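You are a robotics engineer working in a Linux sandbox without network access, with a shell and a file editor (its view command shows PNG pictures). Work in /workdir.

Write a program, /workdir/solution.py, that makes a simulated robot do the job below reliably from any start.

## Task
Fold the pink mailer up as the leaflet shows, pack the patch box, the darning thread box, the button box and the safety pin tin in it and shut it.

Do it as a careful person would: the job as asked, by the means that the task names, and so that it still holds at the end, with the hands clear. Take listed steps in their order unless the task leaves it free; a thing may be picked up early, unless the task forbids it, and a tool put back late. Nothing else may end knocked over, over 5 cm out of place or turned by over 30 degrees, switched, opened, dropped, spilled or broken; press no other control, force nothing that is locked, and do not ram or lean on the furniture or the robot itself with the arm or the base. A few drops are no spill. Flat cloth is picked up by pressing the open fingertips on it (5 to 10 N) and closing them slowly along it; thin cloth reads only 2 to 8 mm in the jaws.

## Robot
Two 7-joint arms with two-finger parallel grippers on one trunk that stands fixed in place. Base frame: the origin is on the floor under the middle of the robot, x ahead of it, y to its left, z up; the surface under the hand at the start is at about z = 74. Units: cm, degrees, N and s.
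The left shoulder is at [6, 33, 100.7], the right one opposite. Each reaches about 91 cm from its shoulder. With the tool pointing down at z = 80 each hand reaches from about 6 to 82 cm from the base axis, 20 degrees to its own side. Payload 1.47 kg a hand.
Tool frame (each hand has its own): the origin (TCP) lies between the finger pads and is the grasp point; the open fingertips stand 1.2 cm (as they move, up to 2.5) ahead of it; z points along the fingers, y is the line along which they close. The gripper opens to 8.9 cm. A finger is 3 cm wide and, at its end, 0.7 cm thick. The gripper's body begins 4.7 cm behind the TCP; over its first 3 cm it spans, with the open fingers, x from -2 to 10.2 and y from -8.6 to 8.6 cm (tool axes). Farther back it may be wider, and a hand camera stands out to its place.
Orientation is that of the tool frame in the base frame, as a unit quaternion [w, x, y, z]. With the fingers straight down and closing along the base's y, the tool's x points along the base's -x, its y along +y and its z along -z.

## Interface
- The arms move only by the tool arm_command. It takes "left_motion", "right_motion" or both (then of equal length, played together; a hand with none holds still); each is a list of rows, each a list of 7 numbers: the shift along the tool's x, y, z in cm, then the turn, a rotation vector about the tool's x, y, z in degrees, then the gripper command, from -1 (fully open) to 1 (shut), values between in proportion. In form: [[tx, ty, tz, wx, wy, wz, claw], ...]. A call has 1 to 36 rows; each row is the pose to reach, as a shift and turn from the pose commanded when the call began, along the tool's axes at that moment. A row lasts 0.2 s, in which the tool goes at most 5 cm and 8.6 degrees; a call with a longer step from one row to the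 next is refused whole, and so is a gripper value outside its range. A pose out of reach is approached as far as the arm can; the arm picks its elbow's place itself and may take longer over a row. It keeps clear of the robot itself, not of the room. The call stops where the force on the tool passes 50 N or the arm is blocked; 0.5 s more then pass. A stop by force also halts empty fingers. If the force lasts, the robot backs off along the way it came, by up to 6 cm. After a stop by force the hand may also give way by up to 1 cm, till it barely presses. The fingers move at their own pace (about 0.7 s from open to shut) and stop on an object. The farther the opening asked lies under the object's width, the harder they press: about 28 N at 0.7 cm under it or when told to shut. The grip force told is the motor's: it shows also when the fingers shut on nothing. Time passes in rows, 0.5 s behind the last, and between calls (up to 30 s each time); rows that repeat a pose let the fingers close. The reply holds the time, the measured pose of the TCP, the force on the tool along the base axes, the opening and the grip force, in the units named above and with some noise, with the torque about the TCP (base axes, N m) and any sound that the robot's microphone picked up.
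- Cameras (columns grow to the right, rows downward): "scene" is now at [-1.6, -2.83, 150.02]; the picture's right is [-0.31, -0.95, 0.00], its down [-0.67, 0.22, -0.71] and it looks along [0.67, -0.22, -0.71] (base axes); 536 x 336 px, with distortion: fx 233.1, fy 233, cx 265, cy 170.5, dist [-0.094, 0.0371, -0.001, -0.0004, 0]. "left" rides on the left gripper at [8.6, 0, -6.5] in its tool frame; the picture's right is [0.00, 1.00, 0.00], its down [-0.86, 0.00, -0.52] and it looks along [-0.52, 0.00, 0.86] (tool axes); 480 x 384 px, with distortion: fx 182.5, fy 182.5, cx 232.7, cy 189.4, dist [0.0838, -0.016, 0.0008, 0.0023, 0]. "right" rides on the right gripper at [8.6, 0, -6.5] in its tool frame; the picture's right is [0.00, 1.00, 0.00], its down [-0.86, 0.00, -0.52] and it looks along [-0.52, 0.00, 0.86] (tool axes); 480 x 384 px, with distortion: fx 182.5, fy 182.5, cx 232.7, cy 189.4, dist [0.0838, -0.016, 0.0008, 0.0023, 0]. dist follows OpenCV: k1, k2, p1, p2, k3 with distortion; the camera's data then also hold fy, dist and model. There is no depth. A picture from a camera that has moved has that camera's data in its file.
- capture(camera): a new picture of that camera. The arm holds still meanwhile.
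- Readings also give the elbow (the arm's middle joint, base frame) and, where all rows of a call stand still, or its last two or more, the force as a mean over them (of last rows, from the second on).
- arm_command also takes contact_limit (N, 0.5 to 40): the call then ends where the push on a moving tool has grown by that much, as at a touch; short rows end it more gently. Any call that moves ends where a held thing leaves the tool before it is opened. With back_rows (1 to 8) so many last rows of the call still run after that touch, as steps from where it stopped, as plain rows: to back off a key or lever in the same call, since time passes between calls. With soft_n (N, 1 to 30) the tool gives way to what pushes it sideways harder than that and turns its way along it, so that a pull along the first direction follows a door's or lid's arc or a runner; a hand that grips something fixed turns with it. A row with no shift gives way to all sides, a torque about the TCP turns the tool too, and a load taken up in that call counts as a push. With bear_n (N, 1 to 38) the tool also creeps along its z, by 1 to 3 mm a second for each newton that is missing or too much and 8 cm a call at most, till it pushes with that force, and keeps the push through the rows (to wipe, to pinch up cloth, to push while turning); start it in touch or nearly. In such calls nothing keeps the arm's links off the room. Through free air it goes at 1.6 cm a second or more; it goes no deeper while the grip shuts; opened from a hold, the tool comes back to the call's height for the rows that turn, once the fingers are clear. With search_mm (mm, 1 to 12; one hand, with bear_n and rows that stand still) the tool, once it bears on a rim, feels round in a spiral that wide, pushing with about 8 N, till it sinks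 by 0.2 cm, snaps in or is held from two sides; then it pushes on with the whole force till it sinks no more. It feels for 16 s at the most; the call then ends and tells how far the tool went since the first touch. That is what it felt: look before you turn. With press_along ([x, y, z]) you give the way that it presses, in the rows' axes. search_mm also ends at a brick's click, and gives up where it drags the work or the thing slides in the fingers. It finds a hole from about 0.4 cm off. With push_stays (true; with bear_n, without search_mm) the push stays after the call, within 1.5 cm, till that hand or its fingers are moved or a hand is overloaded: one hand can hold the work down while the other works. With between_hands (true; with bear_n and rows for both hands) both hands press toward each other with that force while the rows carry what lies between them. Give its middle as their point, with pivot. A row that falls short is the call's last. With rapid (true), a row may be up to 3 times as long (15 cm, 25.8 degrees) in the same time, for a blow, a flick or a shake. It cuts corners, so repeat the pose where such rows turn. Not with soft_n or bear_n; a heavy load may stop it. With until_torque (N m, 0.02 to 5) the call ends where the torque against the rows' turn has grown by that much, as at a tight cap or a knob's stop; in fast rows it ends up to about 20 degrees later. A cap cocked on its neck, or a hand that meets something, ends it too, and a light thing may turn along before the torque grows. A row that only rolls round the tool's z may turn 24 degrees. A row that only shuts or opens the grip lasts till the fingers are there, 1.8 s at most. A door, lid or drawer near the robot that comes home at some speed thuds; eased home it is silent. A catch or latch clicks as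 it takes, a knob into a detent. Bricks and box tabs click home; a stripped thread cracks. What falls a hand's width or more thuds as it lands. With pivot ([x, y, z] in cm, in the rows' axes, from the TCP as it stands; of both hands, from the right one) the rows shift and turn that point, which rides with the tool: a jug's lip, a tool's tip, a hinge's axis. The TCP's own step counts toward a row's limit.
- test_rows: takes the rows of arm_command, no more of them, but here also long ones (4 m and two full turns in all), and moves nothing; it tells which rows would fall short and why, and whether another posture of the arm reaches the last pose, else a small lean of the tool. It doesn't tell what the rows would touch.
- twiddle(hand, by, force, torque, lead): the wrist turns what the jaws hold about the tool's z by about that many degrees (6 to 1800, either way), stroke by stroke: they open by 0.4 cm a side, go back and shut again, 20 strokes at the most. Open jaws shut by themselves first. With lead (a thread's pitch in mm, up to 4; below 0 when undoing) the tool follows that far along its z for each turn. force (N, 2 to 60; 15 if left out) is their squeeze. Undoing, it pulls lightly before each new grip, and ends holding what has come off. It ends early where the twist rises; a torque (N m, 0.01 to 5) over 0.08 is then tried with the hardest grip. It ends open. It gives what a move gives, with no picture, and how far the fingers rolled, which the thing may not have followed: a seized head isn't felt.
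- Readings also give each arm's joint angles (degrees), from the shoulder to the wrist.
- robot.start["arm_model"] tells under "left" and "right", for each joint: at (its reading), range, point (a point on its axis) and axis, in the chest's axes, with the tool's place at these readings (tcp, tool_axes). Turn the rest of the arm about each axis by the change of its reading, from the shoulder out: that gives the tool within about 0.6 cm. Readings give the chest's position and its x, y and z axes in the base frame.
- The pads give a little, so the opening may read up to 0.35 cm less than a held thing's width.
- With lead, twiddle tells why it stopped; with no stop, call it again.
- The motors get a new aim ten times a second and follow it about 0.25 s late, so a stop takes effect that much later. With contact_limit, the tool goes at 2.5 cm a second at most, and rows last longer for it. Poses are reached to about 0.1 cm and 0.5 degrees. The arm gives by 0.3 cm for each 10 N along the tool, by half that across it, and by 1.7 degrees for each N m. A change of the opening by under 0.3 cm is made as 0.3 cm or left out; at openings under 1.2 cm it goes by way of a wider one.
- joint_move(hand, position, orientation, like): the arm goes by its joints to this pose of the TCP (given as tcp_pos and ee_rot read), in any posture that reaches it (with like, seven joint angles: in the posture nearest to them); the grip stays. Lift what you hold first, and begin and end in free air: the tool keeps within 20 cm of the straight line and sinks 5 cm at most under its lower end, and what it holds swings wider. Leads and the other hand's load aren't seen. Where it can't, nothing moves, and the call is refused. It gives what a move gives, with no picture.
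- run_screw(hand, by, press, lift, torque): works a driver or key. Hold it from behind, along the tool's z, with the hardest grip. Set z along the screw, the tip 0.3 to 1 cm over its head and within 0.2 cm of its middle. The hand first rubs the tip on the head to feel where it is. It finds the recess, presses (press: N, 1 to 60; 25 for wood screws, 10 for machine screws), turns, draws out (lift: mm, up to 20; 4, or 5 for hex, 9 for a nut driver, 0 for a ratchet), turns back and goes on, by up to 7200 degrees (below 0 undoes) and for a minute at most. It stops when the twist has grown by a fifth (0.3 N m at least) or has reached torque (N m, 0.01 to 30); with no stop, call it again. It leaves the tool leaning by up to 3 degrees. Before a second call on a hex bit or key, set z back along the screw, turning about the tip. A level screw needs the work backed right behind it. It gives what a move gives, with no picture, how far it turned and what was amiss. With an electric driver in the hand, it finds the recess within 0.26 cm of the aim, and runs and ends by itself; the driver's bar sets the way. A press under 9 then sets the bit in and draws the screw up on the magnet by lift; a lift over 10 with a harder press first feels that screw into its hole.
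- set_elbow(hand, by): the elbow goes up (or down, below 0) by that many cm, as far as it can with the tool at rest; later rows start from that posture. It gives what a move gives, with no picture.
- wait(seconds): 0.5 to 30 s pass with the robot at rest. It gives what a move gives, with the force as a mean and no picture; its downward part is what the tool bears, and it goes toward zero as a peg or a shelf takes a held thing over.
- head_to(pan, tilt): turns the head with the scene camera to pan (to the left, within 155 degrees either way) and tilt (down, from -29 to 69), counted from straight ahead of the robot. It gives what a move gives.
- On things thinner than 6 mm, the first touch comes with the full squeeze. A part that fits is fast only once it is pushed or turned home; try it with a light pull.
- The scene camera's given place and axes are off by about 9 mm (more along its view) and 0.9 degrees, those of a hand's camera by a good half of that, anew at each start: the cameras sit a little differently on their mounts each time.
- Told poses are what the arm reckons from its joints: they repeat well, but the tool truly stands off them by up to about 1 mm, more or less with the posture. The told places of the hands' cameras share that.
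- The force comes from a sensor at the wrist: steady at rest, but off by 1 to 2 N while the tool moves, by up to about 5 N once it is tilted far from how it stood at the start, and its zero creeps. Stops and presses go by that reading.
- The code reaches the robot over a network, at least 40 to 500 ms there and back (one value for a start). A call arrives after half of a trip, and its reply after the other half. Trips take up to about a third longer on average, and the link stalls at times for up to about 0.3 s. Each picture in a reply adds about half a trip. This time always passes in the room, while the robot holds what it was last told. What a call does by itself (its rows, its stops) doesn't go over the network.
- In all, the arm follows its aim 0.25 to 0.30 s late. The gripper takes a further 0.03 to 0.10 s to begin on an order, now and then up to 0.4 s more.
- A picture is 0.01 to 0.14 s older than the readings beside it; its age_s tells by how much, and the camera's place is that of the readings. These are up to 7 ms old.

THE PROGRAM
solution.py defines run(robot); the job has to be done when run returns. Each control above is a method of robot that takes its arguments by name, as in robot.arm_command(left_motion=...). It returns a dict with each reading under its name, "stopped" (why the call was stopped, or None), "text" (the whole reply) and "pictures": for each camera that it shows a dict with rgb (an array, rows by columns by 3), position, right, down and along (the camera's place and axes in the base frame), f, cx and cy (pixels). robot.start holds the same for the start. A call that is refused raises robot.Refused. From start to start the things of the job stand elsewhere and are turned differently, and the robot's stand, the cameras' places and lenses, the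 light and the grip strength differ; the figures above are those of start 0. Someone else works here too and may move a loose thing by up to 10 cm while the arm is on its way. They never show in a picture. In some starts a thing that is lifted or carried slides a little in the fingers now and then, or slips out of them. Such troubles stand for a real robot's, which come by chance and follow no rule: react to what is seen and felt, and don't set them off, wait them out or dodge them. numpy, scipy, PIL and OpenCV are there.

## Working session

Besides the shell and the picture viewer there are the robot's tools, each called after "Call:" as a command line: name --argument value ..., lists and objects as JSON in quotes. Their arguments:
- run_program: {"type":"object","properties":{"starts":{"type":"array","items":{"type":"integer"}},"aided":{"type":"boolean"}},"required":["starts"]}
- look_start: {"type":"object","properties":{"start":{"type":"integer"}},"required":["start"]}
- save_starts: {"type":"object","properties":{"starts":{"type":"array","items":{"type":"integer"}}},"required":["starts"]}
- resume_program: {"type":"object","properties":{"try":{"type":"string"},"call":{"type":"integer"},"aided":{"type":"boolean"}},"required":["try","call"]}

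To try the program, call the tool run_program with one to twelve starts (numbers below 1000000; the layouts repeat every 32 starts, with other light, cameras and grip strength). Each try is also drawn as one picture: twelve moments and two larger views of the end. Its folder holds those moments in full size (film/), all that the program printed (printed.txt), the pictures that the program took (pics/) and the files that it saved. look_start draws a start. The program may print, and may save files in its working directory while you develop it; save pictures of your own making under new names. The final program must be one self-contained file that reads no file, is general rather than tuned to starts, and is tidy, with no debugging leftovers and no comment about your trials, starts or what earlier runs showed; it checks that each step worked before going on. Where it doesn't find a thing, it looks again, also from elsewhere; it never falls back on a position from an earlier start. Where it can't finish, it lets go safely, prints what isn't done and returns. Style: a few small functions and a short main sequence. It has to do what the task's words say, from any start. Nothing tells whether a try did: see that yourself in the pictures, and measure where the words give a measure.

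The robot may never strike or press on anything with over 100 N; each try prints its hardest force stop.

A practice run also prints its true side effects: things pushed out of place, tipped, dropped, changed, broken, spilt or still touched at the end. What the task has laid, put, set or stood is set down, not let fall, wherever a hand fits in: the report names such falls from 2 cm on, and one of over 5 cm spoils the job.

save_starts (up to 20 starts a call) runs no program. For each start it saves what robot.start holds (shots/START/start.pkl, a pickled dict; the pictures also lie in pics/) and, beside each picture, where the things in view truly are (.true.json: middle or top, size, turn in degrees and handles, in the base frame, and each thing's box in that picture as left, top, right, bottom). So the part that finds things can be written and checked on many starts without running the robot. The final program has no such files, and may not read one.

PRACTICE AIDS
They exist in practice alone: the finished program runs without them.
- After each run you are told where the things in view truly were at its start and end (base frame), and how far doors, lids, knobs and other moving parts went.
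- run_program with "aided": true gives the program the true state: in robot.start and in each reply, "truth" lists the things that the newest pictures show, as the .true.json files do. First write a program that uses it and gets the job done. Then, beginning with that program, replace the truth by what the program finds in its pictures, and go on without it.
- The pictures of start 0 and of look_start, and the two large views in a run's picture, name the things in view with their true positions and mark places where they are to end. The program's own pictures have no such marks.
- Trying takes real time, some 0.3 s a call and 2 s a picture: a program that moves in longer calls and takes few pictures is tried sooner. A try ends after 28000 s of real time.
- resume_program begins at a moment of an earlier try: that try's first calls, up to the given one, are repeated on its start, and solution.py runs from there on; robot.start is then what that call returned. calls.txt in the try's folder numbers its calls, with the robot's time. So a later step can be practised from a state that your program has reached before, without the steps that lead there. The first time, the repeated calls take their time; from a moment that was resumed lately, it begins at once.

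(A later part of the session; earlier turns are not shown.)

```bash
cd /workdir && cut -c1-170 runs/047_start27/printed.txt | grep -v "^press" | head -135
```

```text
[('pink ', [0.0, 0.0, 0.1], 90, 0), ('patch', [11.2, 30.6, 0.8], 161, 0), ('darni', [-3.9, -38.6, 0.8], 89, 0), ('butto', [-0.5, 34.2, 0.8], 115, 0), ('safet', [9.8, -36.
pre   #8 L[-6.8  2.9  0.5] F[-2.4 -0.3  4.1]  tip-base0.4,tip-fW0.0
  HANDS 1.0 at call 9
lift  #9 L[-1.9  3.1 12.1] F[-0.1  0.4 -0.1]  
  HANDS 1.1 at call 10
pre   #13 L[-8.3  3.   0.2] F[-8.4  1.2  4.7]  tip-base0.1,tip-fW0.0
  HANDS 2.0 at call 14
lift  #14 L[-3.3  3.1 12.3] F[-7.1  1.9  4.5] LoW=4 RoW=4 bW=38 fW=12 dM[1.3 0.1 0. ] tilt38 
pin   #22 R[ 0.1 -2.9  1.4] F[ 0.2 -1.5  5. ] LoW=0 RoW=0 bW=12 fW=20 dM[ 0.6 -0.2 -2. ] tilt2 tip-base0.2
fw    #23 L[-6.9  3.   6.2] F[-2.1  0.4 -1. ] fW=64 dM[ 1.2 -0.2 -5. ] tilt5 tip-fW0.0,finger-fW0.0
bw    #25 L[14.   5.1 19.3] F[ 1.7  1.2 -0.1] bW=69 fW=30 l=8 dM[ 1.2 -0.3 -6. ] tilt1 
bw    #26 L[25.1  5.   6.5] F[0.8 0.4 0.3] bW=27 l=1 dM[ 1.1 -0.3 -5. ] tilt0 finger-T0.0,knuckle-T0.2
pin   #31 R[  0.  -19.9   1. ] F[-1.6  1.5 31.3]  tip-RiW0.0
bw    #32 L[-8.4  5.  16.3] F[1.1 0.5 0.6] l=6 
bw    #33 L[1.3 4.9 5.6] F[ 1.3 -0.3  3.8] bW=136 l=2 tip-bW0.0,tip-l0.1
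rel   #49 L[13.8 20.  21.8] F[0.8 0.1 0.3] LbE=-35 RbE=-35 bW=96 
95.6
fw    #51 L[-0.4 -3.1  4.5] F[-3.   0.5  4.8] LfE=-3 RfE=-3 fW=138 tip-fW0.0
rel   #56 L[-8. 22. 16.] F[0.9 0.3 0.3] LfE=-10 RbE=-35 RfE=-10 
pinch #63 R[-5.2 -4.4  5. ] F[0.4 1.2 5.3] w0.29 LfE=-10 RbE=-35 RfE=-10 bW=94 fW=90 tip-fW0.0,finger-fW0.0
ear   #65 L[-1.6  6.1  1.1] F[1.6 1.2 0.3] LfE=149 bW=94 tip-LfE0.0,finger-LfE0.2,conn-LG0.1
rel   #67 L[-1.6 18.   5.1] F[0.9 0.4 0.4] LfE=86 
ear   #69 L[1.6 6.  1.1] F[0.2 0.8 0.2] LbE=147 bW=88 dM[ 0.1 -0.2 -1. ] tilt0 tip-base0.4,tip-LbE0.0,finger-LbE0.1,body-LG0.0,conn-LG0.1,wrist-LG0.1
rel   #71 L[ 1.5 18.   5. ] F[0.9 0.4 0.4] LbE=83 bW=85 
pinch #81 L[-5.1  4.3  5. ] F[ 0.9 -0.1  6. ] w0.29  tip-fW0.0,finger-fW0.0
ear   #84 R[-1.6 -6.1  1.1] F[ 1.3 -0.6 -0.4] RfE=148 dM[0.1 0.2 0. ] tilt0 tip-base0.4,tip-RfE0.0,finger-RfE0.2
rel   #86 R[ -1.6 -18.    4.9] F[0.4 0.1 0.2] RfE=84 dM[-0.   0.2  0. ] tilt0 
ear   #88 R[ 1.6 -6.1  1.1] F[-0.7 -0.6  0.3] RbE=146 bW=87 dM[0.1 0.2 0. ] tilt0 tip-base0.4,tip-RbE0.0,finger-RbE0.1,body-RG0.1,conn-RG0.1,wrist-RG0.0
rel   #90 R[  1.6 -18.    5. ] F[0.2 0.3 0.1] RbE=82 dM[0.1 0.2 0. ] tilt0 
tilt  #92 L[-5.1  5.5  6. ] F[ 1.1 -0.7  7.7] w0.29 LoW=12 bW=85 dM[0.1 0.3 0. ] tilt12 tip-fW0.0,finger-fW0.0,finger-LfE0.0
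under #94 R[ -0.9 -21.7   5.4] F[ 0.3 -0.6 -0.2] RWt=4 RiW=4 RoW=7 dM[0.1 0.4 0. ] tilt12 
level #97 L[-5.1  4.3  5. ] F[ 1.  -0.   6.4] w0.29 LoW=0 RWt=8 RiW=7 RoW=26 tip-fW0.0,finger-fW0.0
side  #98 R[ -1.  -10.9  13.5] F[ 0.1 -0.4 -0.2] LbE=83 LfE=85 RWt=6 RfE=89 RiW=5 RoW=85 bW=84 fW=90 tip-RiW0.0,finger-RiW0.0
  HANDS 1.6 at call 99
roll  #99 R[-1.  -6.6 12. ] F[-0.8 -0.4  1.2] RWt=36 RiW=13 RoW=90 tip-RiW0.0
  HANDS 0.9 at call 100
roll  #100 R[-1.  -6.7  8.3] F[-0.5  0.3  0.7] RWt=82 RbE=89 RiW=11 RoW=88 dM[0.1 0.2 0. ] tilt0 tip-RoW0.2,tip-RiW0.1
down  #101 R[-0.3 -7.2  3.6] F[-0.4  0.8  1. ] RWt=94 RiW=44 dM[0.1 0.2 0. ] tilt0 tip-RiW0.1
shut  #102 R[-0.3 -8.4  3.7] F[ 0.7  2.8 -1. ] RWt=91 RiW=74 dM[ 0.  0. -1.] tilt0 tip-RfE0.3,tip-RbE0.3,tip-RoW0.0,tip-RiW0.0,finger-RfE0.3,finger-RbE0.3,finger-RoW0.0,f
3.7
shut  #103 R[-0.2 -8.6  3.8] F[-0.1  4.8 -0.3] RWt=82 RiW=87 tip-RfE0.3,tip-RbE0.3,tip-RoW0.0,tip-RiW0.0,finger-RfE0.3,finger-RbE0.3,finger-RoW0.0,finger-RiW0.2
11.9
shut  #104 R[-0.3 -9.   3.9] F[0.4 3.1 3.1] w0.96 RWt=70 RiW=110 RoW=90 tip-RfE0.3,tip-RbE0.3,tip-RoW0.0,tip-RiW0.0,finger-RfE0.3,finger-RbE0.3,finger-RoW0.0,finger-RiW0.
28.2
open  #105 R[-0.4 -9.2  3.6] F[-0.2 -0.  -0.4] LbE=83 LfE=85 RWt=76 RbE=90 RfE=90 RiW=104 RoW=90 fW=90 tip-RiW0.2,finger-RiW0.3
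deep  #106 R[-0.3 -9.   2.2] F[ 0.2  0.3 -0.1]  
  !107 heard: click
seat  #107 R[-0.3 -8.8  1.4] F[-4.6 -1.5 11.5] LbE=83 LfE=85 RWt=88 RbE=90 RfE=90 RiW=91 RoW=90 bW=88 fW=90 dM[0.1 0.2 0. ] tilt0 tip-RoW0.3,finger-RoW0.3,knuckle-RoW0.4,
up    #108 R[-0.2 -9.2  3.3] F[ 0.1  0.2 -0.4] LbE=83 LfE=85 RWt=88 RbE=90 RfE=90 RiW=91 RoW=90 bW=88 fW=90 dM[0.1 0.2 0. ] tilt0 tip-RiW0.3,finger-RiW0.3
pinch #118 R[-5.1 -4.2  5. ] F[1.2 1.3 6. ] w0.29  tip-fW0.0,finger-fW0.0
tilt  #119 R[-5.1 -5.4  5.9] F[1.1 1.8 6.9] w0.29  dM[ 0.  -0.2  0. ] tilt12 tip-fW0.0,finger-fW0.0,finger-RfE0.0,finger-RoW0.0,finger-RiW0.0
under #121 L[-1.  21.6  5.5] F[ 0.7  0.3 -0.2] LWt=4 LiW=4 LoW=8 dM[ 0.  -0.3  0. ] tilt12 
level #124 R[-5.1 -4.3  5. ] F[0.3 1.2 7.1] w0.29 LWt=8 LiW=7 LoW=27 tip-fW0.0,finger-fW0.0
side  #125 L[-1.1 10.8 13.5] F[0.7 0.3 0. ] LWt=5 LiW=5 LoW=86 RWt=88 RbE=90 RfE=90 RiW=91 RoW=90 fW=90 tip-LiW0.0,finger-LiW0.2
  HANDS 1.6 at call 126
roll  #126 L[-1.   6.6 12. ] F[0.7 0.2 1.6] LWt=37 LiW=13 tip-LiW0.0,finger-LiW0.0
  HANDS 0.9 at call 127
roll  #127 L[-1.   6.7  8.3] F[ 1.1 -0.2  1.1] LWt=82 LbE=89 LfE=89 LiW=11 LoW=88 tip-LoW0.2,tip-LiW0.0
down  #128 L[-0.3  7.1  3.7] F[ 0.8 -0.6  1.7] LWt=98 LiW=36 tip-LiW0.0
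shut  #129 L[-0.4  8.4  3.6] F[ 0.  -2.4 -1.2] LiW=66 tip-LfE0.4,tip-LbE0.4,tip-LoW0.0,tip-LiW0.0,finger-LfE0.4,finger-LbE0.4,finger-LoW0.0,finger-LiW0.2
8.3
shut  #130 L[-0.3  8.7  3.8] F[-0.5 -3.7 -1.8] LWt=88 LiW=78 tip-LoW0.1,tip-LiW0.0,finger-LoW0.1,finger-LiW0.1
15.0
shut  #131 L[-0.3  9.1  3.9] F[ 0.3 -0.8  3.1] w0.92 LWt=70 LiW=110 LoW=90 tip-LfE0.2,tip-LbE0.2,tip-LoW0.1,tip-LiW0.0,finger-LfE0.2,finger-LbE0.2,finger-LoW0.1,finger-Li
27.6
open  #132 L[-0.3  9.1  3.7] F[ 0.3 -0.2 -0.2] LWt=78 LbE=90 LfE=90 LiW=102 LoW=90 RWt=88 RfE=90 RiW=91 RoW=90 fW=90 tip-LiW0.4
deep  #133 L[-0.4  9.   2.2] F[ 0.5 -0.2  0. ]  tip-LiW0.4
  !134 heard: click
seat  #134 L[-0.3  8.9  1.4] F[-4.2 -0.2 12.9] LWt=90 LbE=90 LfE=90 LiW=90 LoW=90 RWt=88 RfE=90 RiW=91 RoW=90 fW=90 tip-LoW0.4,finger-LoW0.4,palm-LoW0.3,palm-LiW0.3
up    #135 L[-0.3  9.1  3.3] F[ 0.6 -0.   0.2] LWt=90 LbE=90 LfE=90 LiW=90 LoW=90 RWt=88 RfE=90 RiW=91 RoW=90 fW=90 tip-LiW0.4,finger-LiW0.4
end   #138 L[-0.3  9.1 16. ] F[ 0.6 -0.   0. ] R[-5.3 -4.7 16.1] F[ 0.2  0.2 -0.3] LWt=90 LfE=90 LiW=90 LoW=90 RWt=88 RfE=90 dM[-0.1 -0.3  0. ] tilt0
[('pink ', [-0.1, -0.3, 0.1], 90, 0), ('patch', [7.3, 31.7, 0.8], 166, 0), ('darni', [-1.7, -38.6, 0.8], 94, 0), ('butto', [-4.7, 34.2, 0.8], 120, 0), ('safet', [11.8, -3
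grip  #143 L[ 7.3 32.   0.5] F[-0.2  0.1 -0.4]  
5.12 26.9
lift  #144 L[ 7.3 32.  13. ] F[ 0.2 -0.1 -0.2]  
in    #146 L[0.3 0.1 1.9] F[ 0.5 -0.4  0.2]  
  !147 stopped in row 7 (left hand): the force on the tool changed by as much as was asked; the commanded pose now lies on the row's line, as far along as the tool got
down  #147 L[0.4 0.  0.5] F[ 0.5 -0.4  0.9]  tip-base0.1,body-fW0.4
open  #148 L[0.3 0.  0.8] F[ 0.3 -0.3  0.4]  tip-base0.3,body-fW0.4
[('pink ', [0.0, 0.0, 0.1], 90, 0), ('patch', [0.3, -0.1, 1.1], 0, 0), ('darni', [-1.7, -38.3, 0.8], 94, 0), ('butto', [-4.6, 34.5, 0.8], 120, 0), ('safet', [11.8, -35.4,
grip  #154 R[ -1.7 -38.3   0.5] F[-0.3  0.2 -0.9]  
4.91 22.9
lift  #155 R[ -1.7 -38.2  13. ] F[-0.   0.1 -1.6]  
in    #157 R[ 0.3 -0.1  3.5] F[-0.3 -0.1 -0.8]  
  !158 stopped in row 7 (right hand): the force on the tool changed by as much as was asked; the commanded pose now lies on the row's line, as far along as the tool got
down  #158 R[0.4 0.1 2.2] F[-0.2  0.1 -0.1]  
open  #159 R[0.4 0.  2.5] F[-0.2  0.1 -0.3]  
[('pink ', [0.0, 0.0, 0.1], 90, 0), ('patch', [0.4, -0.1, 1.1], 0, 0), ('darni', [0.3, 0.0, 2.7], 0, 0), ('butto', [-4.6, 34.5, 0.8], 120, 0), ('safet', [11.8, -35.4, 0.8
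grip  #165 L[-4.6 34.5  0.5] F[ 0.2 -0.2 -0.1]  
4.39 24.1
lift  #166 L[-4.6 34.6 13.1] F[-0.3 -0.3 -0.3]  
in    #168 L[0.3 0.1 5.2] F[ 0.2  0.  -0.1]  
  !169 stopped in row 7 (left hand): the force on the tool changed by as much as was asked; the commanded pose now lies on the row's line, as far along as the tool got
down  #169 L[0.4 0.  4. ] F[ 0.2 -0.2  0.9]  
open  #170 L[0.4 0.  4.2] F[ 0.4 -0.4  0.2]  
[('pink ', [0.0, 0.0, 0.1], 90, 0), ('patch', [0.4, -0.1, 1.1], 0, 0), ('darni', [0.3, 0.0, 2.7], 0, 0), ('butto', [0.5, -0.1, 4.4], 0, 0), ('safet', [11.8, -35.4, 0.8], 
grip  #176 R[ 11.9 -35.4   0.5] F[-0.2  0.4 -0.9]  
4.8 25.3
lift  #177 R[ 11.8 -35.4  13. ] F[-0.1  0.2 -1.1]  
in    #179 R[ 0.4 -0.   6.8] F[-0.3 -0.1 -0.6]  
  !180 stopped in row 7 (right hand): the force on the tool changed by as much as was asked; the commanded pose now lies on the row's line, as far along as the tool got
down  #180 R[ 0.3 -0.   5.5] F[-0.2 -0.   0.2]  
open  #181 R[ 0.2 -0.   5.7] F[-0.2 -0.  -0.5]  
[('pink ', [0.0, 0.0, 0.1], 90, 0), ('patch', [0.4, -0.1, 1.1], 0, 0), ('darni', [0.3, 0.0, 2.7], 0, 0), ('butto', [0.5, -0.1, 4.4], 0, 0), ('safet', [0.2, -0.1, 6.0], 1,
rim   #187 L[-4.9  1.1  7.8] F[ 0.1  0.5 18.7] LWt=90 LfE=90 LiW=90 LoW=90 RWt=88 RfE=90 RiW=91 bW=89 fW=91 tip-fW0.1
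wing  #189 R[  4.9 -13.2  11.8] F[ 0.9 -0.9  0.5] RlG=35 tip-RG0.0,finger-RG0.0
wing  #190 R[ 3.5 -9.1 11.6] F[ 0.5 -1.1  0.7] RlG=90 tip-RG0.0
wing  #191 R[ 3.6 -6.2 11.7] F[-0.3 -1.2 -0.2] RlG=127 l=-0 tip-l0.1,tip-RG0.0,finger-l0.0,finger-RG0.1
wing  #192 R[ 4.6 -5.8 11.8] F[-0.3 -1.4 -0.4] w1.44 RlG=159 tip-l0.0,tip-RG0.1,finger-l0.0,finger-RG0.0
1.44
rel   #194 R[  3.4 -20.   13.9] F[0.1 0.3 0.1] LWt=89 LfE=90 LiW=90 LoW=90 RWt=88 RfE=90 RiW=92 bW=90 fW=91 
rim   #202 R[-5.2 -1.2  7.7] F[-0.1 -0.3 16.9] LWt=89 LfE=90 RWt=88 RfE=90 RiW=92 RlG=92 RoW=90 bW=90 fW=90 tip-fW0.0
wing  #204 L[ 4.8 13.2 11.7] F[1.5 1.7 0.4] LlG=35 l=4 tip-LG0.0,finger-LG0.1
wing  #205 L[ 3.5  9.1 11.7] F[1.3 0.8 1.1] LlG=91 tip-LG0.1
wing  #206 L[ 3.6  6.1 11.8] F[0.3 0.5 0.7] LlG=129 l=-1 tip-l0.2,tip-LG0.0,finger-l0.2,finger-LG0.3
wing  #207 L[ 4.6  5.8 11.7] F[0.4 0.5 0.5] w1.48 LlG=159 tip-l0.0,tip-LG0.0,finger-l0.0,finger-LG0.0
1.52
rel   #209 L[ 3.5 20.1 14. ] F[ 1.  -0.2  0.7] LWt=89 LfE=90 RWt=87 RfE=90 RiW=92 RlG=92 RoW=90 bW=90 fW=91 
pinch #211 L[ 5.2  5.3 22.1] F[0.8 1.4 1.1] w0.33 LlG=91 tip-T0.0,finger-T0.0
flap  #212 L[ 1.1  5.3 21.2] F[-0.1  3.6  1.1] w0.33 T=29 l=8 tip-T0.0,finger-T0.0
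flap  #213 L[-0.4  5.3 17.1] F[-0.4  4.6  1.5] w0.33 T=91 tip-T0.0,finger-T0.0,finger-LG0.1
rel   #215 L[ 0.  15.7 20. ] F[ 0.6 -0.1  1.1] LWt=89 LfE=90 RWt=87 RfE=90 RiW=92 RlG=92 RoW=90 bW=91 fW=91 l=1 
top   #221 L[ 3.2  0.  18.1] F[-0.3 -1.1  2.3] T=83 l=4 tip-T0.0
8/92  #222 L[ 1.2  0.  16.9] F[ 0.4 -1.1  2.8] T=87 l=12 tip-T0.0
14/97 #223 L[ 0.5  0.  15.7] F[ 0.4 -0.2  3.3] T=94 l=17 tip-T0.0
20/102#224 L[-0.   0.  14.5] F[0.  0.  3.6] T=98 l=23 tip-T0.0
28/108#225 L[-0.4  0.  13. ] F[-0.4 -0.3  3. ] T=107 l=29 tip-l0.3,tip-T0.0
36/113#226 L[-0.4 -0.  11.8] F[-0.5  0.4  3.4] T=113 l=32 tip-l0.0,tip-T0.0
44/115#227 L[-0.3 -0.  11.3] F[ 1.9 -0.4  4.7] T=121 l=30 dM[-0.3 -0.   0. ] tilt0 tip-l0.0,tip-T0.2,finger-l0.2
50/115#228 L[-0.6 -0.1 10.9] F[ 0.8  0.4 10.3] T=119 l=36 dM[-0.3 -0.   0. ] tilt0 tip-l0.0,tip-T0.3,finger-l0.3
56/114#229 L[-1.  -0.1 10.2] F[ 0.8  0.4 10.1] l=49 dM[-0.3 -0.   0. ] tilt0 tip-l0.0,tip-T0.3
arc62 #230 L[-1.8  0.   9.6] F[ 1.9 -1.   6.4] RWt=87 RiW=93 T=109 l=59 dM[-0.4  0.1  0. ] tilt0 tip-l0.0
arc68 #231 L[-2.4  0.1  9.4] F[1.6 0.2 5.4] l=62 dM[-0.5  0.1  0. ] tilt0 tip-l0.0
arc74 #232 L[-2.6  0.1  9.1] F[1.5 0.9 5.8] T=106 l=67 dM[-0.5  0.1  0. ] tilt0 tip-l0.0
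arc80 #233 L[-2.7  0.1  8.7] F[1.1 2.2 4.9] T=102 l=75 dM[-0.5  0.1  0. ] tilt0 tip-l0.0
```

```bash
cd /workdir && head -c 900 runs/051_start28/calls.txt; echo; cat runs/04[4-9]*/calls.txt runs/05*/calls.txt | grep -io "stop.*" | sed 's/[0-9.]\+/N/g' | sort | uniq -c | sort -rn | head; cat tmp/sim.py; grep -h "^pin\|^pre \|^lift\|^bw\|^fw" runs/047_start2/printed.txt | cut -c1-130 | head -12;  cut -c1-150 runs/047_start27/printed.txt | tail -8; grep "^press" runs/047_start27/printed.txt | cut -c1-100 | head -16
```

```text
1 0.2 s capture
2 5.4 s arm_command
3 9.8 s arm_command
4 14.3 s arm_command
5 14.5 s capture
6 18.3 s arm_command
7 18.6 s capture
8 22.6 s arm_command
9 22.9 s capture
10 26.9 s arm_command
11 27.1 s capture
12 29.3 s arm_command
13 33.7 s arm_command
14 34.0 s capture
15 37.8 s arm_command
16 38.1 s capture
17 42.1 s arm_command
18 42.4 s capture
19 46.4 s arm_command
20 46.7 s capture
21 48.8 s arm_command
22 54.3 s arm_command
23 56.2 s arm_command
24 59.7 s arm_command
25 61.4 s arm_command
26 64.2 s arm_command
27 64.5 s capture
28 68.9 s arm_command
29 70.5 s arm_command
30 74.5 s arm_command
31 76.1 s arm_command
32 78.4 s arm_command
33 78.7 s capture
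34 82.1 s arm_command
35 83.8 s arm_command
36 87.8 s arm_command
37 89.4 s arm_command
38 91.6 s arm_command
39 91.9 s capture
40 96.2 s arm_command
41 97.8 s arm_command
42 99.7 s arm_command
43 101.0 s arm_command
44 102.2 s ar
import pickle,json,time,sys
dprint=log=seen=lambda *a:None
exec(open('dev/core.py').read()+open('dev/sight.py').read()+open('dev/lay.py').read())
np.set_printoptions(precision=1,suppress=True,linewidth=200)
rng=np.random.default_rng(0)
for n in range(32):
    s=pickle.load(open(f'shots/{n}/start.pkl','rb'))
    T={t['name']:t for c in s['pictures'] for t in json.load(open(f'shots/{n}/pics/000_{c}.true.json'))['things']}
    m=T['pink mailer']; b=np.array([*m['centre'][:2],wrapped(m['yaw']+90)])
    sp=np.array(clear_space([View(p,np.zeros(6)) for p in s['pictures'].values()],b)); goal=work_place(sp); b0=b.copy(); worst=-9
    t0=time.time()
    for k in range(30):
        if abs(goal - b)[:2].max() < 1.6 and abs(wrapped(b[2])) < 4: break
        SPREAD=15; p=best_push(b,goal,sp); SPREAD=rng.uniform(12,18); b=pushed(b,p)+rng.normal(0,[.2,.2,.5])*p[4]/4
        worst=max(worst,placed(BLANK.points,b)[:,0].max()-sp[1])
    print(n,b0,sp,goal,k,b,round(worst,1),round((time.time()-t0)/(k+1),2))
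pre   #8 L[-8.2  3.   0.2] F[-8.2  0.1  3.4]  tip-base0.1,tip-fW0.0
lift  #9 L[-3.4  3.1 12.3] F[-6.2  0.5  3.4] LoW=3 RoW=4 bW=38 fW=10 dM[1.3 0.1 0. ] tilt38 
pin   #17 R[ 0.2 -2.9  1.1] F[ 0.5  1.5 30.4] LoW=0 RoW=0 bW=12 fW=23 dM[ 0.4  0.  -2. ] tilt0 tip-base0.0
fw    #18 L[-6.8  2.9  6.4] F[-3.  -0.3 -0.6] fW=76 dM[ 0.4  0.  -2. ] tilt0 tip-fW0.0,finger-fW0.1
bw    #20 L[14.   5.  19.3] F[ 1.4 -0.2  0.3] T=3 bW=67 fW=36 l=9 dM[ 0.5 -0.1 -2. ] tilt0 
bw    #21 L[25.2  5.   6.6] F[0.2 0.1 0.2] T=1 bW=28 l=1 dM[ 0.5 -0.1 -2. ] tilt0 finger-T0.1,knuckle-T0.0
pin   #27 R[  0.1 -19.9   0.9] F[-1.2  0.6 30.9]  dM[ 0.  0. -1.] tilt0 tip-RiW0.0
bw    #28 L[-8.5  5.  16.3] F[0.3 0.5 0.2] l=6 dM[ 0.  0. -1.] tilt0 
bw    #29 L[1.3 5.  5.7] F[-1.3  1.9  5.6] bW=136 l=2 dM[ 0.  0. -1.] tilt0 tip-bW0.0,tip-l0.0
fw    #47 L[-0.5 -3.1  4.5] F[-5.5  1.2  3.3] LfE=-3 RfE=-3 fW=138 dM[ 0.1  0.  -1. ] tilt0 tip-fW0.0
pinch #59 R[-5.1 -4.3  5.1] F[0.2 1.  7.2] w0.29 LfE=-11 RbE=-35 RfE=-11 bW=93 fW=90 tip-fW0.0,finger-fW0.0
pinch #77 L[-5.1  4.2  5. ] F[ 0.1 -0.2  5. ] w0.29  tip-fW0.0,finger-fW0.0
arc86 #234 L[-2.7  0.   8.2] F[1.2 1.6 4.9] T=97 l=82 dM[-0.5  0.1  0. ] tilt0 tip-l0.0
arc92 #235 L[-2.7 -0.   7.8] F[0.5 1.5 4.6] T=92 l=88 dM[-0.5 -0.   0. ] tilt0 tip-l0.0
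press #239 L[-2.9 -0.2  5.3] F[ 0.7 -0.3 12.3] LWt=88 LiW=91 LlG=91 RWt=87 RiW=93 RlG=92 T=88 bW=91 fW=89 l=92 dM[-1.2 -0.1  0. ] tilt0 finger-l0.0
rel   #242 L[-3.2  0.1 12. ] F[0.1 0.  0.3] LWt=88 LiW=91 LlG=91 RWt=87 RiW=93 RlG=92 T=88 bW=91 fW=89 l=92 dM[-1.2 -0.1  0. ] tilt0 
press #245 L[-3.4 -0.   7.7] F[2.4 0.3 9.9] LWt=88 LiW=91 LlG=91 RWt=87 RiW=93 RlG=92 T=88 bW=91 fW=89 l=92 dM[-1.2 -0.2  0. ] tilt0 tip-fW0.2,tip-l0.
rel   #248 L[-3.8  0.2 16. ] F[0.2 0.  0. ] LWt=88 LfE=90 LiW=91 LlG=91 RWt=87 RlG=92 T=88 bW=91 fW=89 l=91 dM[-1.2 -0.1  0. ] tilt0 
end   #250 L[-8.1 23.9 18. ] F[0.4 0.3 0.4] w1.04 R[ -8.1 -24.   18.1] F[ 0.3 -0.1  0.3] LWt=88 LfE=90 LlG=91 LoW=90 RWt=87 RbE=90 RfE=90 RiW=93 RlG=9
[('pink ', [-1.2, -0.1, 0.1], 90, 0), ('patch', [-0.8, -0.2, 1.1], 0, 0), ('darni', [-0.8, -0.1, 2.7], 0, 0), ('butto', [-0.6, -0.2, 4.4], 179, 0), ('
press #35 L[0.9 4.9 4. ] F[ 0.8  0.1 19.3] LbE=-22 RbE=-22 bW=147 tip-bW0.0
press #36 L[0.9 4.9 3.7] F[ 0.8 -0.2 19.6] LbE=-28 RbE=-28 bW=149 tip-bW0.0
press #37 L[0.9 4.9 3.5] F[-0.2  0.2 21.4] LbE=-34 RbE=-34 tip-bW0.0
press #38 L[0.7 4.9 3.3] F[-0.6 -0.2 18. ] LbE=-42 RbE=-42 bW=153 tip-bW0.0
press #39 L[0.7 4.9 3. ] F[-1.4  1.1 17.3] LbE=-52 RbE=-52 bW=156 tip-bW0.0
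press #40 L[0.5 4.9 2.6] F[-1.3  0.3 12.3] LbE=-64 bW=159 tip-bW0.0
press #41 L[0.5 4.9 2.6] F[-0.3 -0.6  7.4] LbE=-69 tip-bW0.0
press #42 L[0.5 4.9 2.8] F[ 2.9 -1.5  3.6] LbE=-66 tip-bW0.0
press #43 L[0.6 5.  2.9] F[ 3.3 -1.3  3.4] LbE=-63 bW=157 tip-bW0.0
press #44 L[0.6 5.  2.9] F[ 3.1 -1.1  3.6]  tip-bW0.0
press #45 L[0.6 5.  2.9] F[ 2.9 -1.2  3.7]  tip-bW0.0
press #46 L[0.6 5.  2.9] F[ 2.9 -1.3  3.8]  tip-bW0.0
press #47 L[0.6 5.  2.9] F[ 2.9 -1.3  3.7]  tip-bW0.0
press #48 L[0.6 5.  2.9] F[ 2.8 -1.2  3.8]  tip-bW0.0
press #53 L[-0.2 -3.   3.9] F[-0.1 -1.  10.1] LfE=-14 RfE=-14 fW=143 tip-fW0.0
press #239 L[-2.9 -0.2  5.3] F[ 0.7 -0.3 12.3] LWt=88 LiW=91 LlG=91 RWt=87 RiW=93 RlG=92 T=88 bW=91 
```

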